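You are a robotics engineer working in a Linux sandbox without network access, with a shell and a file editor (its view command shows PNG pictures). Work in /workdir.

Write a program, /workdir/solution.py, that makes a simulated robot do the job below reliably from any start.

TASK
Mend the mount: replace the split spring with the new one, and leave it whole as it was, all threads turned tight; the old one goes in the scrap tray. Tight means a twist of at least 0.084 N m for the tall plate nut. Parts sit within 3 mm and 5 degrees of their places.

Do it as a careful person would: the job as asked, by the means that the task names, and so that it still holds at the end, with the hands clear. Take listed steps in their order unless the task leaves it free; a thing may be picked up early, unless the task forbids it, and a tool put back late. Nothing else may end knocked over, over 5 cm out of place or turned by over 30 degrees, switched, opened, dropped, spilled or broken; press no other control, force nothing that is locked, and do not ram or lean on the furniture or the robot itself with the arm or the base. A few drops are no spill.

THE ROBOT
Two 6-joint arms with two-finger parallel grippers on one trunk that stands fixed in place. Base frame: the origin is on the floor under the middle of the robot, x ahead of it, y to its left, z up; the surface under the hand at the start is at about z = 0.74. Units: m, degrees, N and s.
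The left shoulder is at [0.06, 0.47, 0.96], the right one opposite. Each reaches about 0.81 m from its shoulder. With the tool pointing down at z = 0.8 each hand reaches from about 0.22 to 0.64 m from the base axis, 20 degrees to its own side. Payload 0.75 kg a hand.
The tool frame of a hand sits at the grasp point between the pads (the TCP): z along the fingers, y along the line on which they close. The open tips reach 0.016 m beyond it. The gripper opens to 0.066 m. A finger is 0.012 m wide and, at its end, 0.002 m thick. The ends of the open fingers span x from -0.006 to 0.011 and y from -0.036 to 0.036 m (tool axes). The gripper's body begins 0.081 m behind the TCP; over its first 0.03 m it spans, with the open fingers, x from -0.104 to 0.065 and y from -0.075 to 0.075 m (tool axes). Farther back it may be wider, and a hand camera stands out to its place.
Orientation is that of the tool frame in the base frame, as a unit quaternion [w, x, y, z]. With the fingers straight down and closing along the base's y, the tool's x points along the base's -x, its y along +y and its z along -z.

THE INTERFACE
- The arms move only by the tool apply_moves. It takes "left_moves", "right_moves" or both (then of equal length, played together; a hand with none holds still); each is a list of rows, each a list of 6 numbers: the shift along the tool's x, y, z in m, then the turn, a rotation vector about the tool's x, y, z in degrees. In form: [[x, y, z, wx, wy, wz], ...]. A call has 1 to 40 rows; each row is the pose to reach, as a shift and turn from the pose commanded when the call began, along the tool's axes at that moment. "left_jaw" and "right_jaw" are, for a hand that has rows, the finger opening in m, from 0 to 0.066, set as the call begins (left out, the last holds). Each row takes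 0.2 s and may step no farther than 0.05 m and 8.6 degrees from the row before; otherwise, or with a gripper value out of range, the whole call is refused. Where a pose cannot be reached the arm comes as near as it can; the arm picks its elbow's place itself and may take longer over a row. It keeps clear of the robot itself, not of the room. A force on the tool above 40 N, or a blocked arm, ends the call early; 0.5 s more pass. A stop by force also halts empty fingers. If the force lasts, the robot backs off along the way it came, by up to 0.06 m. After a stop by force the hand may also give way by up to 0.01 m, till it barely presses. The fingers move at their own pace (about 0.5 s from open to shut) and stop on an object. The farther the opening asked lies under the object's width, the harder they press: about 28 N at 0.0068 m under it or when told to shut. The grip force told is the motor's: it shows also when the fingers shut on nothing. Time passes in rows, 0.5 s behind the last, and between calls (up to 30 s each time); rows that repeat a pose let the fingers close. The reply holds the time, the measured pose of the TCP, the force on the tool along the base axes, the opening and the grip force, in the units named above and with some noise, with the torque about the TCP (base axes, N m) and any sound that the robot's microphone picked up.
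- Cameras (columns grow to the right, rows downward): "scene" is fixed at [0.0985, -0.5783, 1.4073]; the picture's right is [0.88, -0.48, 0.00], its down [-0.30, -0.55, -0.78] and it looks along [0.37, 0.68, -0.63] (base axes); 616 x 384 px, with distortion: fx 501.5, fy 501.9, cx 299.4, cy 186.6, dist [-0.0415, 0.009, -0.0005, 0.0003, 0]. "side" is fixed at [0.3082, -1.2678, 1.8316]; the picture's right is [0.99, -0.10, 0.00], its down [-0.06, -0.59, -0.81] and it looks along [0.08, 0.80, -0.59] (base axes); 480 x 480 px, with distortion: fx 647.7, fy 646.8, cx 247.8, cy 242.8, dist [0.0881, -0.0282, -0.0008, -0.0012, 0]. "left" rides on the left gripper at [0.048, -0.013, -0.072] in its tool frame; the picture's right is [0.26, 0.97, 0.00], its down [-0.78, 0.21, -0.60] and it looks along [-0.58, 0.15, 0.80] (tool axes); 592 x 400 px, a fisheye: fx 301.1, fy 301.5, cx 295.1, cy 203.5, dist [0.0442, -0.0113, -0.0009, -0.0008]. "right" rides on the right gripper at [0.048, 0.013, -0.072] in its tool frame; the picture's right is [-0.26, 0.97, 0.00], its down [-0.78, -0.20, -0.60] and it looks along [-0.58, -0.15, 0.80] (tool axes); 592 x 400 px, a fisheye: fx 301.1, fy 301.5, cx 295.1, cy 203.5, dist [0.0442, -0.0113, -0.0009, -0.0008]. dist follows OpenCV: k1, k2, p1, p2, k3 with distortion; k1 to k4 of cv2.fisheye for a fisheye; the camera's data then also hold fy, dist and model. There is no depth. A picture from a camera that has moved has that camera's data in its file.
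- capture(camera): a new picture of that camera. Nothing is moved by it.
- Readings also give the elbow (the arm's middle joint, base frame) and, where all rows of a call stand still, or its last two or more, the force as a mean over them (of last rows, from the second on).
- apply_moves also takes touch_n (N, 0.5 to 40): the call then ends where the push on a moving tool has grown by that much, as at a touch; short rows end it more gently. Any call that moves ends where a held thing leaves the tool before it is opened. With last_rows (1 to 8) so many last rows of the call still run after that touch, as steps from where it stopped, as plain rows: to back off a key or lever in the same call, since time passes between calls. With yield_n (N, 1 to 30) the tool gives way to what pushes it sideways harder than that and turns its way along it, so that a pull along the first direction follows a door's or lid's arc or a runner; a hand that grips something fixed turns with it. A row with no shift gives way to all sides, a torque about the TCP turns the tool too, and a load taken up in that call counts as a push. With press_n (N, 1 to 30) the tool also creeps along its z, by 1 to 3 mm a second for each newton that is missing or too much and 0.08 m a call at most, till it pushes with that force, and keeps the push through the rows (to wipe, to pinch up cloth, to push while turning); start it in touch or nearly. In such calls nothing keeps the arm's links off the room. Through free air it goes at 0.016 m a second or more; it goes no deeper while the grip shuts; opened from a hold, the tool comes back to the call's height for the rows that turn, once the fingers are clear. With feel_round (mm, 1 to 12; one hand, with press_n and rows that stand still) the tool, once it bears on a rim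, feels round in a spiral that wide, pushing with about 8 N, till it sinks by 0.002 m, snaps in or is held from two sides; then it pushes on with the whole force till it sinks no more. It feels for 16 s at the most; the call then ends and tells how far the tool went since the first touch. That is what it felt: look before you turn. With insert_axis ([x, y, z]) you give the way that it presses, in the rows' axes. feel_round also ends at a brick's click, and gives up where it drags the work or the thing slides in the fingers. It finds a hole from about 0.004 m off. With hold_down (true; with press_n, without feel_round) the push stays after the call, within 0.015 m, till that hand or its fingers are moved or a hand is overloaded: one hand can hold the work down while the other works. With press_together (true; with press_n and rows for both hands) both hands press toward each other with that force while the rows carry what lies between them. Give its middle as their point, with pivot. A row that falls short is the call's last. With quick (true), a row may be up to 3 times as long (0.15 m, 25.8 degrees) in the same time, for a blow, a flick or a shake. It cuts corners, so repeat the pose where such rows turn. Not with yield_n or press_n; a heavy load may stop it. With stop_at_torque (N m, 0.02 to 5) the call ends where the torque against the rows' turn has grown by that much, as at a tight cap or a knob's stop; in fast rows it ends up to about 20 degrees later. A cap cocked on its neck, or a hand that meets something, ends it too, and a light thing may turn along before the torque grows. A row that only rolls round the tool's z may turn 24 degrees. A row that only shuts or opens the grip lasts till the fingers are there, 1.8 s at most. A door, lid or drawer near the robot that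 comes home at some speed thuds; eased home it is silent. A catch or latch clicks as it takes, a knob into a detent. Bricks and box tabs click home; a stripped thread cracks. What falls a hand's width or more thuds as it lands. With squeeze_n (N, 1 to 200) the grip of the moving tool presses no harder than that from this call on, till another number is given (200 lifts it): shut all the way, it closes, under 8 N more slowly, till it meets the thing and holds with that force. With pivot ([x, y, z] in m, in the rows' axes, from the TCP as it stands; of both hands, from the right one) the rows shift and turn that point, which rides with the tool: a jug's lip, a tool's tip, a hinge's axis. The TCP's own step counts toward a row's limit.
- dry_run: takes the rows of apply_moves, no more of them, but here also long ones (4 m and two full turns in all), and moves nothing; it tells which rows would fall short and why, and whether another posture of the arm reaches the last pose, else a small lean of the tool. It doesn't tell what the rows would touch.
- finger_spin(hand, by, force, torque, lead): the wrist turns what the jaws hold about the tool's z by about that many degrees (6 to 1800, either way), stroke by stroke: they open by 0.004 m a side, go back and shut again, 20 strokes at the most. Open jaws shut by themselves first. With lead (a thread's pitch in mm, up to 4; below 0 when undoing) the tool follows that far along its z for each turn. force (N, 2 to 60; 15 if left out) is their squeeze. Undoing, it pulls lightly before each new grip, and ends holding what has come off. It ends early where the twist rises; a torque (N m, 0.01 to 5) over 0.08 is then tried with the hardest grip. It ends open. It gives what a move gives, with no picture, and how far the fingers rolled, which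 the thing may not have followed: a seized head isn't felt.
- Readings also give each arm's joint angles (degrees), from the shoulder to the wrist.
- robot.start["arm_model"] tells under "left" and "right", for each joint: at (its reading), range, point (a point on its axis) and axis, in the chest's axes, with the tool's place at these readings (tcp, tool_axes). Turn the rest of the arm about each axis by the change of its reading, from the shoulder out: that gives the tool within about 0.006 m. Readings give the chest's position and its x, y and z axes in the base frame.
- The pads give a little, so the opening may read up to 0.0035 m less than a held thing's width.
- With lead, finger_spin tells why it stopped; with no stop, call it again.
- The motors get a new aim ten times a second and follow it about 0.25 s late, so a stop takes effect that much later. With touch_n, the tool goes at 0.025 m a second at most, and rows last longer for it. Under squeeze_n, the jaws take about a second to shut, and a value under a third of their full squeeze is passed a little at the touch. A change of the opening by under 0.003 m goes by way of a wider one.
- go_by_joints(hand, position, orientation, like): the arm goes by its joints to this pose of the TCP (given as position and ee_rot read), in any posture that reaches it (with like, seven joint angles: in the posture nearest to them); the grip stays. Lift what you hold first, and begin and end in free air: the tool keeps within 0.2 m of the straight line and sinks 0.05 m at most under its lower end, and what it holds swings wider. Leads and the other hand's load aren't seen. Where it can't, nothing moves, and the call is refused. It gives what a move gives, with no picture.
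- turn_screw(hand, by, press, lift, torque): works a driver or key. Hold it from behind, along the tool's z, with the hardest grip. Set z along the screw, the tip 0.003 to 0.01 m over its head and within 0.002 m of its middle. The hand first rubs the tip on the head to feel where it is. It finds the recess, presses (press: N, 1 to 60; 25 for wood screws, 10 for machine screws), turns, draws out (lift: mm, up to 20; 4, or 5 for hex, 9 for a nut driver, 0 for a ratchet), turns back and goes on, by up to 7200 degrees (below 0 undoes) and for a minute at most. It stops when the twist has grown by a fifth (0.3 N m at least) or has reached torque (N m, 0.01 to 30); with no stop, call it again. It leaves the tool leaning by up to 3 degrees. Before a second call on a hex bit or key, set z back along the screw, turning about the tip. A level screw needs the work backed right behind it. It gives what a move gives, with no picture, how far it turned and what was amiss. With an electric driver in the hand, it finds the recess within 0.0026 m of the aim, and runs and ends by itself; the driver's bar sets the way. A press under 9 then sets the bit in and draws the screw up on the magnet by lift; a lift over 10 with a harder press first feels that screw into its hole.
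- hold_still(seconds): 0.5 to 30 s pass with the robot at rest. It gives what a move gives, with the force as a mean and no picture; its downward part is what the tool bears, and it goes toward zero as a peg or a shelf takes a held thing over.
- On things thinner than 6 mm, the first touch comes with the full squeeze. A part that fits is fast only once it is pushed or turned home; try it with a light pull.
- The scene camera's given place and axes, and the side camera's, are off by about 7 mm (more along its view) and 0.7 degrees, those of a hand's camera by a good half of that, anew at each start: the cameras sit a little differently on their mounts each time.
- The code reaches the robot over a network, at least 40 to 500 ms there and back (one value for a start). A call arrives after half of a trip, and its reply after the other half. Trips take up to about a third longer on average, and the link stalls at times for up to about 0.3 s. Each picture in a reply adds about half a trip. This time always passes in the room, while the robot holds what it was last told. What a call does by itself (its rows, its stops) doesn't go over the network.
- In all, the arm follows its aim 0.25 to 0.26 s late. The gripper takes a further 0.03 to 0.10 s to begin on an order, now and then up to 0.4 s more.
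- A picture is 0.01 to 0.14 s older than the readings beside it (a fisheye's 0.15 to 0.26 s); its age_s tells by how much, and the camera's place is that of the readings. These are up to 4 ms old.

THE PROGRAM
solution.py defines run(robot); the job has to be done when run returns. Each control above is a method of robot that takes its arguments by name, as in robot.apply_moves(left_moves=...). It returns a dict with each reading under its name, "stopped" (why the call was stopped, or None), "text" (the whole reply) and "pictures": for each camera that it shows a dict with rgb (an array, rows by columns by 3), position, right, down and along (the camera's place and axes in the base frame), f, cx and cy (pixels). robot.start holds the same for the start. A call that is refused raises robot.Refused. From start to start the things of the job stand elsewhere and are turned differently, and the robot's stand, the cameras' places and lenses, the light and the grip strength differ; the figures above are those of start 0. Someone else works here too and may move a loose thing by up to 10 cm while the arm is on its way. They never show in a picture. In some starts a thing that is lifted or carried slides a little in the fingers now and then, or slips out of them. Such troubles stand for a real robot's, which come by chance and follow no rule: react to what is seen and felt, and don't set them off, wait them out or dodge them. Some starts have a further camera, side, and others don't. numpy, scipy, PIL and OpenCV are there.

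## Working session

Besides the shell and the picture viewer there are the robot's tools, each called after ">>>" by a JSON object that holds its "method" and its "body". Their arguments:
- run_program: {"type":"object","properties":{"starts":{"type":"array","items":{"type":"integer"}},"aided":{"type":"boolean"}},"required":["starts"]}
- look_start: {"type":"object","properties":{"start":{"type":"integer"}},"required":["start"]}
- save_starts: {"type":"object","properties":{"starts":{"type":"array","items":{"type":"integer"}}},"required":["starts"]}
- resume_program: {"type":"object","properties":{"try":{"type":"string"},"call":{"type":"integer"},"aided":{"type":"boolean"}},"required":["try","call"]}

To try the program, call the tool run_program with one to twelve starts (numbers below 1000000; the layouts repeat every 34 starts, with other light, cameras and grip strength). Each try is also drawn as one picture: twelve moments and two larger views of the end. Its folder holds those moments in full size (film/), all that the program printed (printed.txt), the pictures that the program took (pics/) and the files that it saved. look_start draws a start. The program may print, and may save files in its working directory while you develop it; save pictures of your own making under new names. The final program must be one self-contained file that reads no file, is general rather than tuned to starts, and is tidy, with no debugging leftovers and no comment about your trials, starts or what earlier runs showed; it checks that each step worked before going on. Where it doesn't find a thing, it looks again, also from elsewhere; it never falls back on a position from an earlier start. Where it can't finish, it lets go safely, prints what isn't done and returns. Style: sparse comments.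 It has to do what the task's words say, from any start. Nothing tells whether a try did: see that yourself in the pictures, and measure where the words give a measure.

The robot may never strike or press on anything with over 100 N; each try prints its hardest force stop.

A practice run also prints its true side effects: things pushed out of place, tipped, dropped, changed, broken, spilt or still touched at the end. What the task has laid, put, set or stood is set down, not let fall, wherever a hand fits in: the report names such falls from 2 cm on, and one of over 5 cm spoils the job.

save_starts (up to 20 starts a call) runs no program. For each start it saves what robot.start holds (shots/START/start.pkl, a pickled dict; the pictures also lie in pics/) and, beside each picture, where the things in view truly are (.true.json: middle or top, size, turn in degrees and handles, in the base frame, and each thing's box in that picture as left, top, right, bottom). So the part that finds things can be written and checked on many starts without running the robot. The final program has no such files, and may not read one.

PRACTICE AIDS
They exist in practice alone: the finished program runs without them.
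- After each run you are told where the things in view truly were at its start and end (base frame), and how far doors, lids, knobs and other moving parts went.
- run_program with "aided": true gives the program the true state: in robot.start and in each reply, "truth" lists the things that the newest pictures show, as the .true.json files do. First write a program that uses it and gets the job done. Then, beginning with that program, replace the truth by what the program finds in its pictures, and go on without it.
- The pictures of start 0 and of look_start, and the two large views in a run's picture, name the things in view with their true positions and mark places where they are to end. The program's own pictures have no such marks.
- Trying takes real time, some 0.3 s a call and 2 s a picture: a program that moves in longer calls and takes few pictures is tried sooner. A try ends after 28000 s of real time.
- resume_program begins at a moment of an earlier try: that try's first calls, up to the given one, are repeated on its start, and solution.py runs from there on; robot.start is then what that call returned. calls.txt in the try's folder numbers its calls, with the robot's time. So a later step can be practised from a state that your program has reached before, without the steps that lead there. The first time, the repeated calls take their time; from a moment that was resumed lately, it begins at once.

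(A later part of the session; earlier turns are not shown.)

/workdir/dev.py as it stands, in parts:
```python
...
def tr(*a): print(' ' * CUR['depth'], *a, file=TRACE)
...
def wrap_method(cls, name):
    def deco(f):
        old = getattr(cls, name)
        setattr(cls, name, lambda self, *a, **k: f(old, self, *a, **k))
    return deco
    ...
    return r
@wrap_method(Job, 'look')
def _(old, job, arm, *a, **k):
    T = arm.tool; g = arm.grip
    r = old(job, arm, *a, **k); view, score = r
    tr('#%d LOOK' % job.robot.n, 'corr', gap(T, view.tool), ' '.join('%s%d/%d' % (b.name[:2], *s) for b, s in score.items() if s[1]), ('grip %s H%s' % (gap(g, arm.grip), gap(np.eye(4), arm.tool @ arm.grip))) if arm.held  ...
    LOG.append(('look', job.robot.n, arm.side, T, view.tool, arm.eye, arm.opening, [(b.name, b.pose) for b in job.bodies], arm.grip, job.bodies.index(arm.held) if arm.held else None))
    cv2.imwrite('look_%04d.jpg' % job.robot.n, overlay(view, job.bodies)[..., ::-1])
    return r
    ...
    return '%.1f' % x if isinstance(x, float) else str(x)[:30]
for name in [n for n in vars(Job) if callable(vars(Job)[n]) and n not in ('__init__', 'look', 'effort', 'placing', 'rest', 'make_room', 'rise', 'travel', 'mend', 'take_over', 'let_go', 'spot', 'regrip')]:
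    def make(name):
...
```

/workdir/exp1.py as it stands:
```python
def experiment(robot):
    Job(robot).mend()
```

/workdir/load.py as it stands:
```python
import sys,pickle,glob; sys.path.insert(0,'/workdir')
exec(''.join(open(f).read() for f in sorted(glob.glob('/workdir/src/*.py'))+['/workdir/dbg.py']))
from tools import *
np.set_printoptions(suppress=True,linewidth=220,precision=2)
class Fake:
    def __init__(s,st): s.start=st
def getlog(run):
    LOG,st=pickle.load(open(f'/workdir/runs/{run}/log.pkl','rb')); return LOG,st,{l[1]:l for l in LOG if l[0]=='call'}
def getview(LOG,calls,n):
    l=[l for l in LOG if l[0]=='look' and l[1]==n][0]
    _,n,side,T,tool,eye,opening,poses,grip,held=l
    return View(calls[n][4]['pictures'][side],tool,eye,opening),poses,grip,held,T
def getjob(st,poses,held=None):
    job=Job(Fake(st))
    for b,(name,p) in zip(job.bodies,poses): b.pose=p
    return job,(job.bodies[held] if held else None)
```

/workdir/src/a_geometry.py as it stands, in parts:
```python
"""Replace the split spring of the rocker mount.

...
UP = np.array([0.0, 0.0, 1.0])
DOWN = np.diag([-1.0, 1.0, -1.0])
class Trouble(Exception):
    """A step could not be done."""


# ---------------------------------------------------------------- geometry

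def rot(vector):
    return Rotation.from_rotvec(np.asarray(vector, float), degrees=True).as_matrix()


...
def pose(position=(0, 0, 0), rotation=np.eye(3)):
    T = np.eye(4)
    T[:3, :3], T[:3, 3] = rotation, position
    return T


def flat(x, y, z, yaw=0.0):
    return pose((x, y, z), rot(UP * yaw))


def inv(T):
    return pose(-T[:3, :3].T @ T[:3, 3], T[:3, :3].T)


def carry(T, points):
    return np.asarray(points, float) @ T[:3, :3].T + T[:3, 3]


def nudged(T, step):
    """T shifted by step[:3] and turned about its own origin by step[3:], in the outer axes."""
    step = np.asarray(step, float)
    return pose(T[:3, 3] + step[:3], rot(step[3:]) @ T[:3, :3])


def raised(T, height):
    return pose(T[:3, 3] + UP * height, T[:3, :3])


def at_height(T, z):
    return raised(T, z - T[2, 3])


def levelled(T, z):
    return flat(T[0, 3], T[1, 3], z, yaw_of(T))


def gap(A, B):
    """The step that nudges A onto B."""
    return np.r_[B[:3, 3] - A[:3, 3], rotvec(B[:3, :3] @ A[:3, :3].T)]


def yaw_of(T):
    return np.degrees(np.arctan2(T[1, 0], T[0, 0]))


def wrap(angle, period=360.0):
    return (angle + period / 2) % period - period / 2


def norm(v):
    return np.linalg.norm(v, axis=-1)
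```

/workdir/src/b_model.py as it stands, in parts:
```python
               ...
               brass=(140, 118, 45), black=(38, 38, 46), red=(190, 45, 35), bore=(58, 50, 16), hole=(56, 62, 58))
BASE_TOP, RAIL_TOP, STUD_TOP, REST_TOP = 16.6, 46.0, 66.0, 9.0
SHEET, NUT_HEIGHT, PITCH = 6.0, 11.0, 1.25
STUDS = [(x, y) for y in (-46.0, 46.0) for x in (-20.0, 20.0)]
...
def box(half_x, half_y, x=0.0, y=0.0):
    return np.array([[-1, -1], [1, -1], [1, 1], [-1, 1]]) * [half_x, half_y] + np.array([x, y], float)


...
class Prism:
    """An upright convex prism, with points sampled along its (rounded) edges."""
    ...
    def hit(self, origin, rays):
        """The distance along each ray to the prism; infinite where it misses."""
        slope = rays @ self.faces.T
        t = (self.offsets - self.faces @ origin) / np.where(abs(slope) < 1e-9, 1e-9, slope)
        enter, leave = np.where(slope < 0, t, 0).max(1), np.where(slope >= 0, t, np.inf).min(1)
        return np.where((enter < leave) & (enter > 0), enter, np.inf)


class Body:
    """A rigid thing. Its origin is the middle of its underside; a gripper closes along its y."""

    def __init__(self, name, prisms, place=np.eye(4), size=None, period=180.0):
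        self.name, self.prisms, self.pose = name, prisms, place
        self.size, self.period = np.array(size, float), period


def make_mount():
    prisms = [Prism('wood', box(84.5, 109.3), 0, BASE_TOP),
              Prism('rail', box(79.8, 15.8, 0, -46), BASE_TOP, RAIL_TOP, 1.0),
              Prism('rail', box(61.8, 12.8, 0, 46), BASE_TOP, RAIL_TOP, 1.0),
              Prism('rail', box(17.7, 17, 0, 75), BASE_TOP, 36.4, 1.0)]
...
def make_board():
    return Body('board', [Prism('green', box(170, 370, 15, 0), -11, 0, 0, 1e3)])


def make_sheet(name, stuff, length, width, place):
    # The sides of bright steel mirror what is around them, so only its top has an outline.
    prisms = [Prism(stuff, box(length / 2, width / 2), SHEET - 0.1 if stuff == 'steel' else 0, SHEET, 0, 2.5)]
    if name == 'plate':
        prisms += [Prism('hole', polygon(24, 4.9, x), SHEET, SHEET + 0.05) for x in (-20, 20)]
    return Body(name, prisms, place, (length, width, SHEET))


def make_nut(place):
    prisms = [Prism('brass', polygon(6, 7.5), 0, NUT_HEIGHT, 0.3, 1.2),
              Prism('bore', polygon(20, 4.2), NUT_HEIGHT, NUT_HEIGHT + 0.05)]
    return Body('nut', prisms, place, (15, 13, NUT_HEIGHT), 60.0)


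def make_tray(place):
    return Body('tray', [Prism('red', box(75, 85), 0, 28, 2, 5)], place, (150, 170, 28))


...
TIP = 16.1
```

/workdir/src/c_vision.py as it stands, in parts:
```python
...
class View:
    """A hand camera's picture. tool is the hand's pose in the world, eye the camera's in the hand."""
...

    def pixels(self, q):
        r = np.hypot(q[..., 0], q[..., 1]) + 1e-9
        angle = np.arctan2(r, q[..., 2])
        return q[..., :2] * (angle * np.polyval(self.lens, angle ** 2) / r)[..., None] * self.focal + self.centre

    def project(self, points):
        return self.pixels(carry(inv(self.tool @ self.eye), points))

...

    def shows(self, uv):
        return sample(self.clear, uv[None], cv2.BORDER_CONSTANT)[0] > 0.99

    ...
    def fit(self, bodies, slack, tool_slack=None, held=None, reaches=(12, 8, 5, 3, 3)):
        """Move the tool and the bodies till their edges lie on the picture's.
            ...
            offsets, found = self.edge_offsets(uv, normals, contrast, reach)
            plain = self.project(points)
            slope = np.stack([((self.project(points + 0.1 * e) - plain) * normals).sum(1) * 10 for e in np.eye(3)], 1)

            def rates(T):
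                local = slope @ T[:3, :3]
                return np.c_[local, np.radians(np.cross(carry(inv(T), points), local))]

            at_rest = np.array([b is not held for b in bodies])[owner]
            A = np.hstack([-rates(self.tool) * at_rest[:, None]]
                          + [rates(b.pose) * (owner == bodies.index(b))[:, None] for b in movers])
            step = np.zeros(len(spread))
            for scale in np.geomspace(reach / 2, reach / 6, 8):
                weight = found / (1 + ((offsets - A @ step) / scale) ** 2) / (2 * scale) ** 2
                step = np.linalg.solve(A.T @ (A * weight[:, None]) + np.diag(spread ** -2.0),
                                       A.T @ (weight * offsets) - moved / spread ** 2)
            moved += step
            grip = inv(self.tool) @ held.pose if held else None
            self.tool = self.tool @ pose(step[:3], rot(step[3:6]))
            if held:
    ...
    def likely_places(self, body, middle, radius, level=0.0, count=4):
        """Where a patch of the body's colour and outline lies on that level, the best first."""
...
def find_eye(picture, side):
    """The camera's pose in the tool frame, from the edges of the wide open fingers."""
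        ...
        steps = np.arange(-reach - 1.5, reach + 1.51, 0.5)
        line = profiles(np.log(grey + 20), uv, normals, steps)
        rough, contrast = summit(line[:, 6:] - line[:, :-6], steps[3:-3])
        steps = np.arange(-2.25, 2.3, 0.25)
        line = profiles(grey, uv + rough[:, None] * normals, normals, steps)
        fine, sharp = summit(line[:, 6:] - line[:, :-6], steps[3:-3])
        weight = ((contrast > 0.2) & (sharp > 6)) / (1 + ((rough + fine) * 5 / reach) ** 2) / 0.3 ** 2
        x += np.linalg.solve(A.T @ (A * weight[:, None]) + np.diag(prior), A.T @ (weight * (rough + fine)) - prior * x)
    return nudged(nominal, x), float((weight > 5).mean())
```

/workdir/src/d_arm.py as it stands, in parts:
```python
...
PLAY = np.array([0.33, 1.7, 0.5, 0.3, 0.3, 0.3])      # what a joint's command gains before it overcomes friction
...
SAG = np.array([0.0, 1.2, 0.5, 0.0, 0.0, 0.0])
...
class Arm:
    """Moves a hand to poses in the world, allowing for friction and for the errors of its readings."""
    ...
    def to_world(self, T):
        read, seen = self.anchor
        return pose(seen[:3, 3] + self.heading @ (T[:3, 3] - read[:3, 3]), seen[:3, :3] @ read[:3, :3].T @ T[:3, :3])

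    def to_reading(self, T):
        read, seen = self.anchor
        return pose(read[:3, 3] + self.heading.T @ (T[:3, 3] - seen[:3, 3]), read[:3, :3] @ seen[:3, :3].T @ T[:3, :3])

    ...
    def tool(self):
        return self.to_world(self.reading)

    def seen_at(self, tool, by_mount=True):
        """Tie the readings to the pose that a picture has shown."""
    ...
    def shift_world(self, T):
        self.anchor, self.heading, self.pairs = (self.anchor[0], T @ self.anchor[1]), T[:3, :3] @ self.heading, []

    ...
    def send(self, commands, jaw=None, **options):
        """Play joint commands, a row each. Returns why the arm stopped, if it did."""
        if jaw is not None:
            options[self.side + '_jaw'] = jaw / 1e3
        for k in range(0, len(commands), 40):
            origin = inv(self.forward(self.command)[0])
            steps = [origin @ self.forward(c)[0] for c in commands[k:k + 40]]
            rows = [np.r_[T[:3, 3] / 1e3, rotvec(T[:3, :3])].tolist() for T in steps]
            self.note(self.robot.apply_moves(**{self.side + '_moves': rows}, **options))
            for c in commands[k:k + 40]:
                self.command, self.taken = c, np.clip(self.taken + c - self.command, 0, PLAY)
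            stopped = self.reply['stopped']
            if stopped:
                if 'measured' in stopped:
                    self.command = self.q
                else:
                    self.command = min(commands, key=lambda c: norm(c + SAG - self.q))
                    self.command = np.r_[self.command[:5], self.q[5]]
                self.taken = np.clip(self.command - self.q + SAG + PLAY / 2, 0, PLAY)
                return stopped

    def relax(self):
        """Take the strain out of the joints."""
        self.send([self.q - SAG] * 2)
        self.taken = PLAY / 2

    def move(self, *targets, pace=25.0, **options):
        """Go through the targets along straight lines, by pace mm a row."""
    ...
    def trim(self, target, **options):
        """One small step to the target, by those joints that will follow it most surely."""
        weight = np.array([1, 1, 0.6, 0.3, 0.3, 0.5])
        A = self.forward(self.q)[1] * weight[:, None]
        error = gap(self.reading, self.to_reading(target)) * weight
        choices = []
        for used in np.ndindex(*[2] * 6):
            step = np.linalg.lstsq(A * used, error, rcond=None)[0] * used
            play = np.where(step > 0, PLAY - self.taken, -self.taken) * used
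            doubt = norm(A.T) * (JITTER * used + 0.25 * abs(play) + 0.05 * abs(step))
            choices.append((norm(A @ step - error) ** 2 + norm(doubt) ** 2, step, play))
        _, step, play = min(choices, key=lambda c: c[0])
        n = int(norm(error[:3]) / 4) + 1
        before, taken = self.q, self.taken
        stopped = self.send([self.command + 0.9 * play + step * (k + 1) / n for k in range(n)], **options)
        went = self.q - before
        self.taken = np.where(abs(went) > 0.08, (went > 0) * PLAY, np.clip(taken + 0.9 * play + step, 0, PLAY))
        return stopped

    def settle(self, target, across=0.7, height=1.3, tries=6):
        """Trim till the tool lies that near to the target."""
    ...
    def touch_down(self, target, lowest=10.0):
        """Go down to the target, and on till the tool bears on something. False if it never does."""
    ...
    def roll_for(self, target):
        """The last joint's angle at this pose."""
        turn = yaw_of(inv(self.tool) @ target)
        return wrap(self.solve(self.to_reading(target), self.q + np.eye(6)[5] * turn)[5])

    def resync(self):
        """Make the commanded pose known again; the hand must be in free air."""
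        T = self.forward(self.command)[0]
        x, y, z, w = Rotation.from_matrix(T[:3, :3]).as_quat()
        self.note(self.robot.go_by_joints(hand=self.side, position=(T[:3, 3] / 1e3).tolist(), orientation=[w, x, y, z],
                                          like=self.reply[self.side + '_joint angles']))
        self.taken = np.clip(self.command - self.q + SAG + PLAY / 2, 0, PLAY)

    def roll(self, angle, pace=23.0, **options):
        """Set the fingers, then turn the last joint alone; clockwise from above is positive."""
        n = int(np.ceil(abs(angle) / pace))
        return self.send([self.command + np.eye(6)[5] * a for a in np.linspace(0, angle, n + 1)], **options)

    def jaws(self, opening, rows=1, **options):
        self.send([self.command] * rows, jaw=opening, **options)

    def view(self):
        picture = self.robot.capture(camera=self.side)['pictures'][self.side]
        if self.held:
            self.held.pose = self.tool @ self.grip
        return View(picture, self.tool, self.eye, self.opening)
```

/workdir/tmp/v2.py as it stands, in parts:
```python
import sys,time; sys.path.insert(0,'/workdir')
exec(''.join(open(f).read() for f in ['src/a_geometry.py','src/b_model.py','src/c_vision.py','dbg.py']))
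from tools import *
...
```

```bash
cd /workdir && mkdir -p old && cp -r src old/src012 && python - <<'E'
import re
def sub(path, a, b, n=1):
    s=open(path).read(); assert s.count(a)>=1,(path,a); open(path,'w').write(s.replace(a,b) if n==0 else s.replace(a,b,n))
sub('src/a_geometry.py','''    """A step could not be done."""
''','''    """A step could not be done."""


class Dropped(Trouble):
    """The part in hand has left the fingers."""
''')
sub('src/b_model.py','BASE_TOP, RAIL_TOP, STUD_TOP, REST_TOP = 16.6, 46.0, 66.0, 9.0','TABLE, TRAY_FLOOR, REST_TOP, BASE_TOP, RAIL_TOP, STUD_TOP = -11.0, 4.0, 9.0, 16.6, 46.0, 66.0')
sub('src/b_model.py','''        return np.where((enter < leave) & (enter > 0), enter, np.inf)
''','''        return np.where((enter < leave) & (enter > 0), enter, np.inf)

    def top_over(self, points):
        """The prism's height at these points; minus infinity beside it."""
        inside = (points @ self.faces[:-2].T < self.offsets[:-2]).all(-1)
        return np.where(inside, self.offsets[-2], -np.inf)
''')
sub('src/b_model.py','''        self.size, self.period = np.array(size, float), period
''','''        self.size, self.period = np.array(size, float), period

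    def footprint(self, margins=(0, 0)):
        """A grid of points over its underside, widened by the margins."""
        x, y = np.meshgrid(*[np.linspace(-half, half, int(half / 3) + 2) for half in self.size[:2] / 2 + margins])
        return np.c_[x.ravel(), y.ravel(), np.zeros(x.size)]
''')
sub('src/b_model.py','''    return Body('board', [Prism('green', box(170, 370, 15, 0), -11, 0, 0, 1e3)])''','''    prisms = [Prism('green', box(170, 370, 15, 0), TABLE, 0, 0, 1e3)]
    prisms += [Prism('wood', box(3.5, 44.5, x, -240), 0, REST_TOP, 0, 1e3) for x in (-29, -1, 81, 109)]
    return Body('board', prisms)''')
sub('src/b_model.py','''    return Body('tray', [Prism('red', box(75, 85), 0, 28, 2, 5)], place, (150, 170, 28))''','''    prisms = [Prism('red', box(72, 82), 0, TRAY_FLOOR, 0, 1e3)]
    for s in (-1, 1):
        prisms += [Prism('red', wall, 0, 28, 1, 5) for wall in (box(2, 84, 73 * s, 0), box(74, 2, 0, 83 * s))]
    return Body('tray', prisms, place, (150, 170, 28))''')
sub('src/c_vision.py','''            at_rest = np.array([b is not held for b in bodies])[owner]
            A = np.hstack([-rates(self.tool) * at_rest[:, None]]
                          + [rates(b.pose) * (owner == bodies.index(b))[:, None] for b in movers])
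''','''            A = np.hstack([-rates(self.tool)] + [rates(b.pose) * (owner == bodies.index(b))[:, None] for b in movers])
''')
sub('src/c_vision.py','''    def shows(self, uv):''','''    def hide(self, body):
        uv = self.project(carry(body.pose, body.footprint((2, 2))))
        cv2.fillConvexPoly(self.clear, cv2.convexHull(uv.round().astype(np.int32)), 0)

    def shows(self, uv):''')
sub('src/d_arm.py','''                self.taken = np.clip(self.command - self.q + SAG + PLAY / 2, 0, PLAY)
                return stopped
''','''                self.taken = np.clip(self.command - self.q + SAG + PLAY / 2, 0, PLAY)
            if self.held and jaw is None and self.opening < self.held.size[1] - 4:
                raise Dropped(f'the {self.held.name} slipped out of the fingers')
            if stopped:
                return stopped
''')
sub('src/d_arm.py',"n = int(norm(error[:3]) / 4) + 1","n = int(max(norm(error[:3]) / 4, norm(step) / 5)) + 1")
E
cat > src/e_job.py <<'E'
# ---------------------------------------------------------------- the job

# How far a part may lie from where it is expected, along and about its own axes.
ON_STUD = [1e-3, 1e-3, 0.7, 1e-3, 1e-3, 10]
ON_STUDS = [0.7, 0.7, 0.1, 1e-3, 1e-3, 1]
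LOOSE = [3, 3, 1e-3, 1e-3, 1e-3, 6]
NUT_IN_HAND = [2, 0.3, 1e-3, 1e-3, 1e-3, 0.5]
SHEET_IN_HAND = [3, 0.4, 1.5, 0.5, 3, 0.7]

REACH = 576.0                  # the stretch up to which an arm moves finely
CRUISE = 118.0                 # the height of the TCP on its way
SEAT = RAIL_TOP + 2 * SHEET    # where a tight nut stands
THREAD = 2160.0                # the turn from a tight nut to a free one
ROLL_END = 166.0
TIGHT = 2.0                    # the wrist trails its command by this much at about 0.2 N m
LEVELS = (0.0, TRAY_FLOOR, REST_TOP, BASE_TOP, RAIL_TOP, RAIL_TOP + SHEET, SEAT, TABLE)


def good(score, least, share=0.5):
    return score[0] >= least and score[0] >= share * score[1]


def nut_height(turned):
    """Where a nut stands that is turned so far from tight."""
    return SEAT + PITCH * np.clip(turned, 0, THREAD) / 360


def grasp(body, turn, lean=0.0):
    """The tool's pose in the frame of a body that it grips. A lean lifts the camera's side."""
    tips, middle = dict(nut=(4, 1), plate=(0.5, 3)).get(body.name, (-1.5, 3))
    return flat(0, 0, tips, turn) @ pose(rotation=rot((0, lean, 0)) @ DOWN) @ pose((-middle, 0, -TIP))


def clearance(body):
    return min(66.0, body.size[1] + 10)


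class Job:
    def __init__(self, robot):
        self.robot = robot
        self.left, self.right = self.arms = Arm(robot, 'left'), Arm(robot, 'right')
        self.board, self.mount = make_board(), make_mount()
        self.old = make_sheet('split spring', 'steel', 123, 58, flat(0, 0, RAIL_TOP, 90))
        self.new = make_sheet('new spring', 'black', 123, 58, flat(95, -240, REST_TOP, 90))
        self.tray = make_tray(flat(-25, 250, 0))
        self.plates = [make_sheet('plate', 'steel', 58, 24, flat(0, y, RAIL_TOP + SHEET)) for y in (-46, 46)]
        self.nuts = [make_nut(flat(x, y, SEAT)) for x, y in STUDS]
        self.parts = {self.new: LOOSE, self.tray: LOOSE, self.old: ON_STUDS,
                      **dict.fromkeys(self.plates, ON_STUDS), **dict.fromkeys(self.nuts, ON_STUD)}

    @property
    def bodies(self):
        return [self.board, self.mount, *self.parts]

    def other(self, arm):
        return self.left if arm is self.right else self.right

    def ground(self, points, without):
        """The height of whatever lies at these points."""
        tops = [b.pose[2, 3] + prism.top_over(carry(inv(b.pose), points))
                for b in self.bodies if b is not without for prism in b.prisms]
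        return np.maximum(np.max(tops, 0), TABLE)

    # ---- looking

    def find_mount(self, arm, view):
        """Look for the mount anywhere on the table, and tie the arm's readings to it."""
        fits = []
        for place in view.likely_places(self.mount, (450, 0), 320, 750.0, 3):
            for turn in (0, 180):
                view.tool = inv(place @ flat(0, 0, 0, turn)) @ arm.reading
                fixed = [self.mount] + [b for b in self.parts if self.parts[b] in (ON_STUD, ON_STUDS)]
                score = view.fit([self.board] + fixed, dict.fromkeys(fixed), [40, 40, 40, 8, 8, 8], None,
                                 (16, 14, 10, 6, 4, 3, 3))
                if good(score[self.mount], 150, 0.58):
                    fits.append((score[self.mount][0], view.tool))
        if fits:
            arm.pairs = []
            arm.seen_at(max(fits, key=lambda f: f[0])[1])
        return bool(fits)

    def survey(self, arm):
        """Look for the mount from several places high over the table."""
        for x, y in ((330, 90), (280, 40), (330, 160), (380, 60)):
            self.make_way(arm)
            arm.move(arm.to_world(pose((x, np.copysign(y, arm.points[1, 1]), 980), DOWN)))
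            if self.find_mount(arm, arm.view()):
                return
        raise Trouble('the mount was not found')

    def get_bearings(self):
        found = {}
        for arm in self.arms:
            picture = self.robot.start['pictures'][arm.side]
            arm.eye = find_eye(picture, arm.side)
            found[arm] = self.find_mount(arm, View(picture, arm.reading, arm.eye, arm.opening))
            arm.resync()
        for arm in self.arms:
            if not found[arm]:
                self.survey(arm)

    def mount_moved(self, back, arms):
        """Carry what has stayed behind into the mount's new frame."""
        for body in [self.board] + [b for b in self.parts if self.parts[b] is LOOSE]:
            body.pose = back @ body.pose
        for arm in arms:
            arm.shift_world(back)

    def relocate(self, arm):
        """Find the mount anew."""
        before = pose(arm.to_reading(np.eye(4))[:3, 3], arm.heading.T)
        self.survey(arm)
        back = levelled(inv(pose(arm.to_reading(np.eye(4))[:3, 3], arm.heading.T)) @ before, 0)
        if norm(gap(np.eye(4), back) * [1, 1, 0, 0, 0, 3]) > 25:
            self.mount_moved(back, [self.other(arm)])

    def look(self, arm, subject=None):
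        """Take a picture, and correct the arm's pose and that of the parts in view.

        Returns the view and the bodies that showed where they were expected.
        """
        view = arm.view()
        trials = []
        for slack, reaches in ((5, (12, 8, 5, 3)), (12, (40, 28, 20, 14, 8, 5, 3))):
            view.place(arm.tool, arm)
            score = view.fit(self.bodies, {self.mount: None}, [slack, slack, 5, 1.5, 1.5, 2], arm.held, reaches)
            trials.append((score[self.mount][0], view.tool))
        view.place(trials[1][1] if trials[1][0] > 1.15 * trials[0][0] + 15 else arm.tool, arm)
        before = {b: b.pose for b in self.parts if b is not arm.held}
        slack = {self.mount: None, **{b: self.parts[b] for b in before}}
        score = view.fit(self.bodies, slack, [5, 5, 3, 1.5, 1.5, 1.5], arm.held)
        seen = [b for b in before if good(score[b], 15)]
        if good(score[self.mount], 60, 0.4):
            seen.append(self.mount)
        if self.mount in seen or (subject in seen and score[subject][0] >= 40):
            arm.seen_at(view.tool, self.mount in seen)
        else:
            seen = []
        for body in before:
            if body not in seen:
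                body.pose = before[body]
        view.place(arm.tool, arm)
        if arm.held and self.check_grip(arm, view):
            seen.append(arm.held)
        return view, seen

    def check_grip(self, arm, view):
        """Find how the held part lies in the fingers."""
        body, fits = arm.held, []
        steps = [(x, 0) for x in (0, -3, 3, -6, 6)]
        if body.name != 'nut':
            steps += [(x, tilt) for tilt in (-8, 8, -16, 16, -26, 26) for x in (0, -6, 6)]
        for x, tilt in steps:
            body.pose = view.tool @ nudged(arm.grip, (x, 0, 0, 0, tilt, 0))
            score = view.fit(self.bodies, {body: self.parts[body]}, reaches=(7, 5, 3))[body]
            if good(score, 6, 0.4):
                fits.append((score[0] - 0.3 * score[1], inv(view.tool) @ body.pose))
            if good(score, 40, 0.7):
                break
        if fits:
            arm.grip = max(fits, key=lambda f: f[0])[1]
        body.pose = view.tool @ arm.grip
        return bool(fits)

    def identify(self, arm, view, body, radius):
        """Look in a picture for a part that lies on anything within that distance of its last place."""
        fits, before = [], body.pose
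        if arm.held:
            view.hide(arm.held)
        for level in (0.0,) if body is self.tray else LEVELS:
            for place in view.likely_places(body, before[:2, 3], radius, level):
                turn = body.period * round(wrap(yaw_of(before) - yaw_of(place)) / body.period)
                body.pose = place @ flat(0, 0, 0, turn)
                if abs(self.ground(carry(place, body.footprint((-4, -4))), body).max() - level) < 3:
                    score = view.fit(self.bodies, {body: [6, 6, 1e-3, 1e-3, 1e-3, 20]})[body]
                    if good(score, 15, 0.65):
                        fits.append((score[0] ** 2 / score[1], body.pose))
        body.pose = max(fits, key=lambda f: f[0])[1] if fits else before
        return bool(fits)

    def search(self, body, arms):
        """Look for a part from several sides, near its last place first."""
        x, y = body.pose[:2, 3]
        for back, aside, height, radius in ((90, 0, 170, 140), (90, 90, 190, 200), (90, -90, 190, 200), (170, 0, 190, 250),
                                            (150, 100, 270, 450), (150, -100, 270, 450)):
            over = pose((np.clip(x - back, -190, -20), np.clip(y + aside, -330, 330), height), DOWN)
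            arm = min(arms, key=lambda a: a.stretch(over))
            self.make_way(arm)
            arm.move(over, jaw=None if arm.held else 66)
            view, seen = self.look(arm)
            if self.identify(arm, view, body, radius):
                return
        raise Trouble(f'the {body.name} was not found')

    def spot(self, arm, body):
        """See to it that a part's place is known. False if the arm had to go and search."""
        view, seen = self.look(arm, body)
        if self.parts[body] is not LOOSE:
            if self.mount in seen:
                return True
            self.relocate(arm)
        elif body in seen or self.identify(arm, view, body, 130):
            return True
        else:
            self.search(body, [arm] if arm.held else self.arms)
        return False

    # ---- moving

    def rise(self, arm):
        if arm.tool[2, 3] < CRUISE - 12:
            arm.move(at_height(arm.tool, CRUISE), pace=15)

    def rest(self, arm):
        home = arm.to_world(pose((260, np.copysign(270, arm.points[1, 1]), 1010), DOWN))
        if norm(arm.tool[:3, 3] - home[:3, 3]) > 40:
            self.rise(arm)
            arm.move(home)

    def make_way(self, arm):
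        self.rest(self.other(arm))
        self.rise(arm)

    def travel(self, arm, target, **options):
        """Go to the cruising height over the target."""
        self.make_way(arm)
        arm.move(at_height(target, CRUISE), **options)

    def effort(self, arm, tool):
        """How awkward a pose is: far out, at the end of the wrist's roll, or facing away from the mount."""
        facing = tool[:2, 0] @ tool[:2, 3] / (norm(tool[:2, 3]) + 30)
        excess = max(0.0, arm.stretch(tool) - REACH)
        return 3 * excess - 3 * facing + (excess < 30 and 100 * (abs(arm.roll_for(tool)) > 150))

    def placing(self, arm, body, place, hold):
        """The effort of putting the body there, and its pose; a nut may face any way."""
        places = [place @ flat(0, 0, 0, turn) for turn in range(0, 360, 60 if body.name == 'nut' else 360)]
        return min(((self.effort(arm, p @ hold), p) for p in places), key=lambda c: c[0])

    def plan(self, body, goal, arms):
        """The effort, the arm and the grasp with which the body is best taken to the goal."""
        choices = []
        for arm in arms:
            for turn in np.arange(0, 360, body.period):
                for lean in (0,) if body.name == 'nut' else range(0, 31, 3):
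                    hold = grasp(body, turn, lean)
                    effort = lean + self.effort(arm, body.pose @ hold) + self.placing(arm, body, goal, hold)[0]
                    choices.append((effort, arm, hold))
        return min(choices, key=lambda c: c[0])

    def reach_for(self, arm, body, hold):
        """Bring the open fingers round a part. Fails where it has moved."""
        expected = body.pose
        self.travel(arm, body.pose @ hold, jaw=66)
        for height in (24, 0):
            if not self.spot(arm, body) or norm(gap(expected, body.pose)) > 25:
                return False
            target = body.pose @ hold
            if height:
                arm.move(raised(target, height), pace=15, jaw=clearance(body))
        arm.move(raised(target, 13), pace=5)
        arm.settle(raised(target, 13), 1.8, 4)
        beside = carry(body.pose, [(0, side * (body.size[1] / 2 + 4), 0) for side in (-1, 1)])
        if self.parts[body] is not ON_STUD and self.ground(beside, body).max() > body.pose[2, 3] - 2:
            tips = carry(inv(body.pose) @ target, (0, 0, TIP))[2]
            arm.touch_down(raised(target, 1.5 - tips))
            body.pose = at_height(body.pose, carry(arm.tool, (0, 0, TIP))[2] + 0.5)
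        else:
            arm.move(target, pace=4)
            arm.settle(target, 1.5, 2)
        return True

    def take_over(self, arm, body):
        """Note a part as held; the fingers have drawn it into their middle."""
        grip = inv(arm.tool) @ body.pose
        across = min((rot(UP * a) @ [0, 1, 0] for a in np.arange(0, 360, body.period)), key=lambda v: -(grip[:3, :3] @ v)[1])
        turn = np.degrees(np.arctan2(-across[0], across[1])) if body.name == 'nut' else 0.0
        R = grip[:3, :3] @ rot(UP * turn)
        R = Rotation.align_vectors([[0, np.sign(R[1, 1]), 0]], [R[:, 1]])[0].as_matrix() @ R
        arm.held, arm.grip = body, pose(grip[:3, 3] * [1, 0, 1], R)
        self.parts[body] = NUT_IN_HAND if body.name == 'nut' else SHEET_IN_HAND

    def let_go(self, arm, slack, level):
        body = arm.held
        body.pose = levelled(arm.tool @ arm.grip, level)
        arm.held, self.parts[body] = None, slack
        arm.jaws(clearance(body), 2)
        arm.move(raised(arm.tool, 30), pace=8)

    def pick(self, body, goal, arms=None):
        """Grip a part so that it can be taken to the goal. Returns the arm."""
        for _ in range(8):
            _, arm, hold = self.plan(body, goal, arms or self.arms)
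            level = body.pose[2, 3]
            if self.reach_for(arm, body, hold):
                arm.jaws(0, 3)
                if -2.5 < arm.opening - body.size[1] < 0.2:
                    self.take_over(arm, body)
                    return arm
                arm.jaws(clearance(body), 2)
                body.pose = at_height(body.pose, level)
        raise Trouble(f'the {body.name} could not be gripped')

    def lift(self, arm):
        """Draw the held part straight up, easing it where it binds."""
        start = arm.tool
        for _ in range(12):
            height = arm.tool[2, 3] - start[2, 3]
            if height > 24:
                return self.rise(arm)
            arm.move(raised(start, height + (-3 if arm.bearing < -13 else 10)), pace=4)
        raise Trouble(f'the {arm.held.name} is stuck')

    def set_down(self, arm, place):
        body = arm.held
        place = self.placing(arm, body, place, inv(arm.grip))[1]
        self.travel(arm, place @ inv(arm.grip))
        self.look(arm)
        arm.move(raised(place @ inv(arm.grip), 15), pace=15)
        self.look(arm)
        if not arm.touch_down(place @ inv(arm.grip), 20):
            raise Trouble(f'the {body.name} met nothing to lie on')
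        self.let_go(arm, LOOSE, place[2, 3])
        self.spot(arm, body)

    def parking(self, body, near):
        """The free place on the front of the board that is nearest to that point."""
        yaw, margins = (0, (20, 20)) if body.name == 'nut' else (90, (10, 20))
        places = [self.board.pose @ flat(x, y, 0, yaw) for x in range(-135, -70, 10) for y in range(-260, 261, 10)]
        for place in sorted(places, key=lambda p: norm(p[:2, 3] - near)):
            if self.ground(carry(place, body.footprint((2, 2))), body).min() > -1 and \
                    self.ground(carry(place, body.footprint(margins)), body).max() < 1:
                return place
        raise Trouble(f'there is no room for the {body.name}')

    def put_aside(self, body, near):
        place = self.parking(body, near)
        arm = self.unscrew(body) if self.parts[body] is ON_STUD else self.pick(body, place)
        self.lift(arm)
        self.set_down(arm, self.parking(body, near))

    def scrap(self, spring):
        inside = flat(0, 0, TRAY_FLOOR, 90)
        arm = self.pick(spring, self.tray.pose @ inside)
        self.lift(arm)
        for _ in range(4):
            expected = self.tray.pose
            self.travel(arm, expected @ inside @ inv(arm.grip))
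            if self.spot(arm, self.tray) and norm(gap(expected, self.tray.pose)) < 15:
                break
        self.set_down(arm, self.tray.pose @ inside)
        if norm(spring.pose[:2, 3] - self.tray.pose[:2, 3]) > 45 or spring.pose[2, 3] > TRAY_FLOOR + 1:
            raise Dropped('the split spring has missed the tray')

    def slide_mount(self, spring, shift):
        """Draw the whole mount along the board by its spring, with the arm that works most in line."""
        def in_line(arm):
            shoulder = arm.to_world(pose(arm.points[1]))[:2, 3]
            return abs(shift[:2] @ shoulder) / norm(shoulder)

        place = spring.pose
        arm = self.pick(spring, pose(shift) @ place, [max(self.arms, key=in_line)])
        arm.held, start = None, arm.tool
        arm.move(raised(start, 4))
        for _ in range(6):
            before = arm.tool
            arm.move(at_height(pose(shift) @ start, before[2, 3]), pace=2)
            if norm(arm.tool[:2, 3] - start[:2, 3] - shift[:2]) < 4:
                break
            if norm(arm.tool[:2, 3] - before[:2, 3]) < 1:
                arm.relax()
        arm.relax()
        back = levelled(start @ arm.grip, 0) @ inv(levelled(arm.tool @ arm.grip, 0))
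        arm.held = spring
        self.let_go(arm, ON_STUDS, RAIL_TOP)
        spring.pose = place
        self.mount_moved(back, self.arms)
        self.spot(arm, spring)

    def draw_near(self):
        """Slide the mount, if need be, till an upright hand reaches every nut with ease."""
        def stretch(shift):
            return max(min(arm.stretch(pose(shift) @ nut.pose @ grasp(nut, 0)) for arm in self.arms) for nut in self.nuts)

        for _ in range(2):
            if stretch(np.zeros(3)) > REACH + 12:
                shifts = np.mgrid[-42:1:3, -42:43:3, 0:1].reshape(3, -1).T.astype(float)
                self.slide_mount(self.old, min(shifts, key=lambda s: norm(s) + 5 * max(0, stretch(s) - REACH)))

    def slide_back(self):
        for _ in range(2):
            if norm(self.board.pose[:2, 3]) > 12:
                self.slide_mount(self.new, self.board.pose[:3, 3])

    # ---- nuts

    def round_nut(self, nut, roll):
        """Bring the open fingers round a nut on its stud, with the wrist rolled about that far."""
        for _ in range(4):
            arm = min(self.arms, key=lambda a: a.stretch(nut.pose @ grasp(nut, 0)))
            hold = min((grasp(nut, a) for a in range(0, 360, 60)), key=lambda h: abs(arm.roll_for(nut.pose @ h) - roll))
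            if self.reach_for(arm, nut, hold):
                return arm
        raise Trouble('a nut was not seen on its stud')

    def regrip(self, arm, nut, angle, turned):
        """Open, roll by a whole number of flats and centre on the nut, which is turned so far from tight."""
        room = ROLL_END - np.sign(angle) * arm.command[5]
        arm.roll(np.sign(angle) * min(abs(angle), room // 60 * 60), jaw=clearance(nut))
        nut.pose = flat(*nut.pose[:2, 3], nut_height(turned), yaw_of(arm.tool))
        self.look(arm)
        arm.settle(nut.pose @ grasp(nut, 180), 1.7, 2, 4)

    def stroke(self, arm, angle):
        """Grip the nut and turn it. Returns how far it went."""
        before = arm.q[5]
        arm.roll(angle, jaw=0)
        return abs(arm.q[5] - before) if arm.opening > 10 else 0.0

    def comes_away(self, arm):
        """Pull lightly at what the fingers hold."""
        command, taken, start = arm.command, arm.taken, arm.tool
        for _ in range(4):
            arm.move(at_height(start, arm.tool[2, 3] + 4))
            if arm.tool[2, 3] > start[2, 3] + 3.5:
                return True
            if arm.bearing < -12:
                break
        arm.send([command])
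        arm.taken = taken
        return False

    def unscrew(self, nut):
        """Turn a nut off its stud. Returns the arm, which holds it."""
        arm = self.round_nut(nut, 135)
        self.look(arm)
        arm.settle(arm.nearest(nut), 1.7, 2, 4)
        turned = self.stroke(arm, -ROLL_END - arm.command[5])
        for _ in range(16):
            flats = round((THREAD + 150 - turned) / 60)
            self.regrip(arm, nut, 60 * ((flats - 1) % 5 + 1) if flats > 2 else 240, turned)
            went = self.stroke(arm, -ROLL_END - arm.command[5])
            turned += went
            if went and turned > THREAD - 60:
                nut.pose = flat(*nut.pose[:2, 3], nut_height(turned), yaw_of(arm.tool))
                self.take_over(arm, nut)
                if self.comes_away(arm):
                    return arm
                arm.held, self.parts[nut] = None, ON_STUD
        raise Trouble('a nut did not come off')

    def start_nut(self, nut, stud):
        """Set a nut on its stud and turn it till the thread has taken. Returns the arm."""
        for _ in range(4):
            arm = self.pick(nut, flat(*stud, STUD_TOP))
            self.lift(arm)
            self.travel(arm, flat(*stud, STUD_TOP, yaw_of(arm.tool @ arm.grip)) @ inv(arm.grip))
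            for _ in range(3):
                arm.roll(-ROLL_END - arm.command[5])
                top = flat(*stud, STUD_TOP, yaw_of(arm.tool @ arm.grip))
                if not self.present(arm, top) or abs(arm.grip[0, 3]) > 3.5:
                    break
                if arm.touch_down(raised(top @ inv(arm.grip), -1), 3):
                    self.look(arm)
                    if norm(nut.pose[:2, 3] - stud) < 2:
                        arm.roll(2 * ROLL_END, pace=15)
                        if not self.comes_away(arm):
                            arm.held, self.parts[nut], nut.pose = None, ON_STUD, top
                            return arm
                arm.move(raised(arm.tool, 12), pace=4)
            self.rise(arm)
            self.set_down(arm, self.parking(nut, stud))
        raise Trouble('a nut did not take')

    def tighten(self, arm):
        """Turn on by small steps till the nut is tight. False if the stroke ends first."""
        while arm.command[5] < ROLL_END - 3 and 10 < arm.opening < 13.3:
            lag = arm.command[5] - arm.q[5]
            if lag > TIGHT:
                return True
            arm.roll(min(np.clip(11 * (TIGHT + 0.25 - lag), 3, 14), ROLL_END - arm.command[5]))
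        return False

    def screw_on(self, nut, stud):
        arm = self.start_nut(nut, stud)
        turned = THREAD - 2 * ROLL_END
        for _ in range(14):
            self.regrip(arm, nut, -300, turned)
            turned -= self.stroke(arm, np.clip(turned - 25, 0, ROLL_END - arm.command[5]))
            if turned < 60 and self.tighten(arm):
                self.regrip(arm, nut, 0, 0)
                if nut.pose[2, 3] < SEAT + 1:
                    nut.pose = at_height(nut.pose, SEAT)
                    arm.move(raised(arm.tool, 25), pace=8)
                    return
        raise Trouble('a nut did not seat')

    # ---- onto the studs

    def present(self, arm, top):
        """Hold a part just over the place where it meets the studs. False if it does not show in the hand."""
        for _ in range(3):
            arm.move(raised(top @ inv(arm.grip), 14), pace=6)
            if self.mount in self.look(arm)[1]:
                break
            self.relocate(arm)
            self.travel(arm, top @ inv(arm.grip))
        arm.move(raised(top @ inv(arm.grip), 5), pace=6)
        _, seen = self.look(arm)
        arm.settle(raised(top @ inv(arm.grip), 5), 0.6, 3)
        return arm.held in seen

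    def ease_over(self, arm, top):
        """Lower a sheet onto the studs, and shift it till they enter its holes."""
        if arm.touch_down(raised(top @ inv(arm.grip), -1), 4):
            self.look(arm)
            for _ in range(4):
                if (arm.tool @ arm.grip)[2, 3] > STUD_TOP - 4:
                    arm.move(at_height(top @ inv(arm.grip), arm.tool[2, 3] - (arm.bearing < 6)), pace=2)
        return (arm.tool @ arm.grip)[2, 3] < STUD_TOP - 4

    def put_on(self, body, seat):
        top = at_height(seat, STUD_TOP)
        arm = self.pick(body, seat)
        self.lift(arm)
        self.travel(arm, top @ inv(arm.grip))
        self.look(arm)
        for _ in range(10):
            self.present(arm, top)
            if self.ease_over(arm, top):
                arm.touch_down(at_height(seat @ inv(arm.grip), arm.tool[2, 3] - 3), 30)
                self.look(arm)
                if body.pose[2, 3] < seat[2, 3] + 4 and norm(gap(body.pose, seat)[3:]) < 6:
                    self.let_go(arm, ON_STUDS, seat[2, 3])
                    body.pose = seat
                    return
        raise Trouble(f'the {body.name} did not go over the studs')

    def fetch_spring(self, spring):
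        """Bring the new spring to the front of the board if no one arm can take it to the mount."""
        if self.parts[spring] is LOOSE and self.plan(spring, self.seat, self.arms)[0] > 40:
            self.put_aside(spring, (-110, -120))

    # ---- the whole

    def persist(self, step, body, *details):
        """Do a step with a part, and take the part up again whenever it slips away."""
        for _ in range(5):
            try:
                return step(body, *details)
            except Dropped as trouble:
                print(trouble)
                for arm in self.arms:
                    if arm.held:
                        body.pose, arm.held = levelled(arm.tool @ arm.grip, 0), None
                    self.rise(arm)
                self.parts[body] = LOOSE
                self.search(body, self.arms)
        raise Trouble(f'the {body.name} keeps slipping away')

    def steps(self):
        self.seat = self.old.pose
        steps = [('finding the mount', self.get_bearings), ('bringing it within reach', self.draw_near),
                 ('fetching the new spring', self.persist, self.fetch_spring, self.new)]
        steps += [(f'taking off a {b.name}', self.persist, self.put_aside, b, b.pose[:2, 3]) for b in self.nuts + self.plates]
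        steps += [('scrapping the split spring', self.persist, self.scrap, self.old),
                  ('fetching the new spring', self.persist, self.fetch_spring, self.new),
                  ('fitting the new spring', self.persist, self.put_on, self.new, self.old.pose)]
        steps += [('fitting a plate', self.persist, self.put_on, plate, plate.pose) for plate in self.plates]
        steps += [('screwing on a nut', self.persist, self.screw_on, nut, stud) for nut, stud in zip(self.nuts, STUDS)]
        return steps + [('sliding the mount back', self.slide_back)]

    def withdraw(self):
        """Put down whatever is held, and take both hands clear."""
        for arm in self.arms:
            try:
                if arm.held:
                    self.lift(arm)
                    self.set_down(arm, self.parking(arm.held, arm.tool[:2, 3]))
            except Trouble as trouble:
                print(trouble)
            if arm.held or arm.opening < 20:
                arm.held = None
                arm.jaws(min(66, arm.opening + 12), 2)
        for arm in self.arms:
            self.rest(arm)


def run(robot):
    job = Job(robot)
    steps = job.steps()
    try:
        while steps:
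            _, step, *details = steps[0]
            step(*details)
            steps.pop(0)
    except (Trouble, robot.Refused) as trouble:
        print(f'Stopped: {trouble}. Not done: {"; ".join(step[0] for step in steps)}.')
    job.withdraw()
E
python - <<'E'
def sub(path, a, b):
    s=open(path).read(); assert s.count(a)==1,(path,a); open(path,'w').write(s.replace(a,b))
sub('/workdir/src/c_vision.py',"    return nudged(nominal, x), float((weight > 5).mean())","    return nudged(nominal, x)")
sub('/workdir/src/c_vision.py','''    def pixels(self, q):''','''    def place(self, tool, arm):
        """Take the picture as made from this pose of the arm's hand."""
        self.tool = tool
        if arm.held:
            arm.held.pose = tool @ arm.grip

    def pixels(self, q):''')
sub('/workdir/src/d_arm.py','''        if self.held:
            self.held.pose = self.tool @ self.grip
        return View''','''        return View''')
sub('/workdir/src/e_job.py','''        self.look(arm)
        arm.settle(arm.nearest(nut), 1.7, 2, 4)
''','''        self.regrip(arm, nut, 0, 0)
''')
E
```

```text
(no output)
```

```bash
cd /workdir && cat > ed.py <<'E'
def sub(path, a, b):
    path='/workdir/'+path
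    s=open(path).read(); assert s.count(a)==1,(path,s.count(a),a); open(path,'w').write(s.replace(a,b))
def between(path, a, b, new):
    path='/workdir/'+path
    s=open(path).read(); assert s.count(a)==1,(path,s.count(a),a); i=s.index(a); j=s.index(b,i); open(path,'w').write(s[:i]+new+s[j:])
J='src/e_job.py'; A='src/d_arm.py'; V='src/c_vision.py'; M='src/b_model.py'; G='src/a_geometry.py'
E
python - <<'E'
from ed import *
between(J,"        beside = carry(body.pose","    def take_over",'''        beside = carry(body.pose, [(0, side * (body.size[1] / 2 + 4), 0) for side in (-1, 1)])
        if self.parts[body] is ON_STUD or self.ground(beside, body).max() < body.pose[2, 3] - 2:
            arm.move(target, pace=4)
            arm.settle(target, 1.5, 2)
            return True

        def tips_below(tool):
            return body.pose[2, 3] - carry(tool, (-2.5, 0, TIP))[2]

        touched = arm.touch_down(raised(target, tips_below(target) + 1.5))
        if touched and abs(tips_below(arm.tool)) < 5:
            arm.seen_at(raised(arm.tool, tips_below(arm.tool)), False)
            return True
        return False

''')
sub(J,"            level = body.pose[2, 3]\n","")
sub(J,"                body.pose = at_height(body.pose, level)\n","")
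sub(J,"effort = lean + self.effort(arm, body.pose @ hold) + self.placing(arm, body, goal, hold)[0]",
      "effort = lean + self.effort(arm, body.pose @ hold) + min(self.placing(arm, body, goal, hold)[0], 70)")
sub(J,"return 3 * excess - 3 * facing + (excess < 30 and 100 * (abs(arm.roll_for(tool)) > 150))","return 3 * excess - 3 * facing + (excess < 30 and 100 * (abs(arm.roll_for(tool)) > 150))")
sub(J,'''                if abs(self.ground(carry(place, body.footprint((-4, -4))), body).max() - level) < 3:
''','''                below = self.ground(carry(place, body.footprint((-4, -4))), body) - level
                if (abs(below) < 3).any() and (below > 3).mean() < 0.2:
''')
between(J,"    def parking(self","        yaw, margins",'''    def parking(self, body, near):
        """The free place on the front of the board that is nearest to that point."""
''')
between(J,"    def put_aside","        for _ in range(4):\n            expected",'''    def fetch(self, body, goal):
        """Lift a part with an arm that can take it to the goal, by way of the board's front if need be."""
        for _ in range(3):
            arm = self.pick(body, goal)
            self.lift(arm)
            hold = inv(arm.grip)
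            there = self.placing(arm, body, goal, hold)[1] @ hold
            if arm.stretch(there) < REACH + 20 and (body.name == 'nut' or abs(arm.roll_for(there)) < ROLL_END):
                return arm
            self.set_down(arm, self.parking(body, (-110, np.clip(arm.tool[1, 3], -60, 60))))
        raise Trouble(f'the {body.name} cannot be brought to its place')

    def put_aside(self, body):
        arm = min(self.arms, key=lambda a: a.stretch(body.pose @ grasp(body, 0)))
        near = (-110, np.copysign(30 if body.name == 'nut' else 140, arm.points[1, 1]))
        arm = self.unscrew(body) if self.parts[body] is ON_STUD else self.pick(body, self.parking(body, near), [arm])
        self.lift(arm)
        self.set_down(arm, self.parking(body, near))

    def scrap(self, spring):
        inside = flat(0, 0, TRAY_FLOOR, 90)
        arm = self.fetch(spring, self.tray.pose @ inside)
''')
between(J,"        arm.move(raised(start, 4))\n","        arm.relax()\n        back",'''        for _ in range(4):
            arm.move(raised(pose(shift) @ start, 4), pace=2)
            if norm(arm.tool[:2, 3] - start[:2, 3] - shift[:2]) < 5:
                break
''')
sub(J,'''            arm = self.pick(nut, flat(*stud, STUD_TOP))
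            self.lift(arm)
''','''            arm = self.fetch(nut, flat(*stud, STUD_TOP))
''')
sub(J,'''        arm = self.pick(body, seat)
        self.lift(arm)
''','''        arm = self.fetch(body, seat)
''')
between(J,"    def fetch_spring","    # ---- the whole","")
between(J,"        self.seat = self.old.pose","        steps += [('fitting a plate'",'''        steps = [('finding the mount', self.get_bearings), ('bringing it within reach', self.draw_near)]
        steps += [(f'taking off a {body.name}', self.persist, self.put_aside, body) for body in self.nuts + self.plates]
        steps += [('scrapping the split spring', self.persist, self.scrap, self.old),
                  ('fitting the new spring', self.persist, self.put_on, self.new, self.old.pose)]
''')
sub(J,"            if arm.held or arm.opening < 20:\n","            if arm.reply[arm.side + '_gripper_force'] > 5:\n")
sub('dev.py',"def run(robot):\n","final_run = run\ndef run(robot):\n")
between('dev.py',"@wrap_method(Job, 'look')","    LOG.append(('look'",'''@wrap_method(View, 'fit')
def _(old, view, *a, **k):
    r = old(view, *a, **k)
    if len(r) > 2: view.score = r
    return r
@wrap_method(Job, 'look')
def _(old, job, arm, *a, **k):
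    T = arm.tool; g = arm.grip; pre = {b: b.pose for b in job.nuts if job.parts[b] is ON_STUD and norm(b.pose[:2, 3] - T[:2, 3]) < 10}
    r = old(job, arm, *a, **k); view, seen = r
    tr('#%d LOOK' % job.robot.n, 'corr', gap(T, view.tool), ' '.join('%s%d/%d' % (b.name[:2], *s) for b, s in view.score.items() if s[1] > 14 and (b in (job.mount, *a, *pre))) + ('' if job.mount in seen else ' NOMOUNT'),
       ('grip%s %s G%s H%s' % ('' if arm.held in seen else ' UNSEEN', gap(g, arm.grip)[[0, 2, 4]], arm.grip[[0, 2], 3], arm.held.pose[:3, 3])) if arm.held else '', *['nutz %.2f>%.2f dyaw %.0f' % (p[2, 3], b.pose[2, 3], gap(p, b.pose)[5]) for b, p in pre.items()])
''')
sub('dev.py',"'rest', 'make_room', 'rise', 'travel', 'mend', 'take_over', 'let_go', 'spot', 'regrip')","'rest', 'make_way', 'rise', 'travel', 'steps', 'take_over', 'let_go', 'spot', 'regrip', 'other', 'ground', 'check_grip', 'persist', 'stroke', 'parking')")
open('exp1.py','w').write("def experiment(robot):\n    final_run(robot)\n")
E
grep -n "def plan" -A12 src/e_job.py | head -14; ./mk.sh exp1.py && python - <<'E'
exec(open('/workdir/load.py').read())
import time
LOG,st,calls=getlog('012_start7')
# offline smoke test of look / identify / parking / plan
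L=[l for l in LOG if l[0]=='look']
class R(Fake):
    def capture(s,camera): return s.reply
for l in (L[2],L[8],L[40],L[52],L[-8]):
    n=l[1]; r=R(st); r.reply=calls[n][4]
    job=Job(r)
    for b,(name,p) in zip(job.bodies,l[7]):
        b.pose=p
    arm=job.left if l[2]=='left' else job.right
    arm.eye=l[5]; arm.opening=l[6]; arm.anchor=(arm.reading,l[3])
    if l[9] is not None:
        arm.held=job.bodies[l[9]]; arm.grip=l[8]; job.parts[arm.held]=NUT_IN_HAND if arm.held.name=='nut' else SHEET_IN_HAND
    t=time.time(); view,seen=job.look(arm); print(n,[b.name for b in seen],gap(l[4],view.tool),time.time()-t)
job=Job(Fake(st))
for b in job.nuts+job.plates+[job.new]:
    t=time.time(); b.pose=job.parking(b,(-110,30 if b.name=='nut' else 140 if b.name=='plate' else -60)); print(b.name,b.pose[:3,3],time.time()-t)
E
```

```text
241:    def plan(self, body, goal, arms):
242-        """The effort, the arm and the grasp with which the body is best taken to the goal."""
243-        choices = []
244-        for arm in arms:
245-            for turn in np.arange(0, 360, body.period):
246-                for lean in (0,) if body.name == 'nut' else range(0, 31, 3):
247-                    hold = grasp(body, turn, lean)
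248-                    effort = lean + self.effort(arm, body.pose @ hold) + min(self.placing(arm, body, goal, hold)[0], 70)
249-                    choices.append((effort, arm, hold))
250-        return min(choices, key=lambda c: c[0])
251-
252-    def reach_for(self, arm, body, hold):
253-        """Bring the open fingers round a part. Fails where it has moved."""
16 ['tray', 'split spring', 'nut', 'nut', 'nut', 'mount'] [-0.02 -0.09  0.01  0.11 -0.01 -0.03] 1.429839849472046
59 ['new spring', 'tray', 'split spring', 'plate', 'nut', 'nut', 'mount'] [ 0.02  0.01  0.01 -0.    0.    0.01] 1.5837397575378418
258 ['tray', 'split spring', 'plate', 'nut', 'mount', 'new spring'] [-0.01  0.34  1.23 -0.27 -0.04  0.02] 1.4860689640045166
310 ['plate', 'plate', 'nut', 'nut', 'nut', 'nut', 'mount'] [-0.    0.02  0.03 -0.02 -0.02  0.01] 0.5570530891418457
546 [] [1.52 0.55 0.34 0.75 0.06 0.99] 0.4897913932800293
nut [-115.   30.    0.] 0.023619651794433594
nut [-115.  -10.    0.] 0.29041171073913574
nut [-115.   70.    0.] 0.2807440757751465
nut [-115.  -50.    0.] 0.6290953159332275
plate [-135.  140.    0.] 0.12061500549316406
plate [-135.  210.    0.] 0.6736979484558105
new spring [-115. -190.    0.] 1.343940019607544
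```

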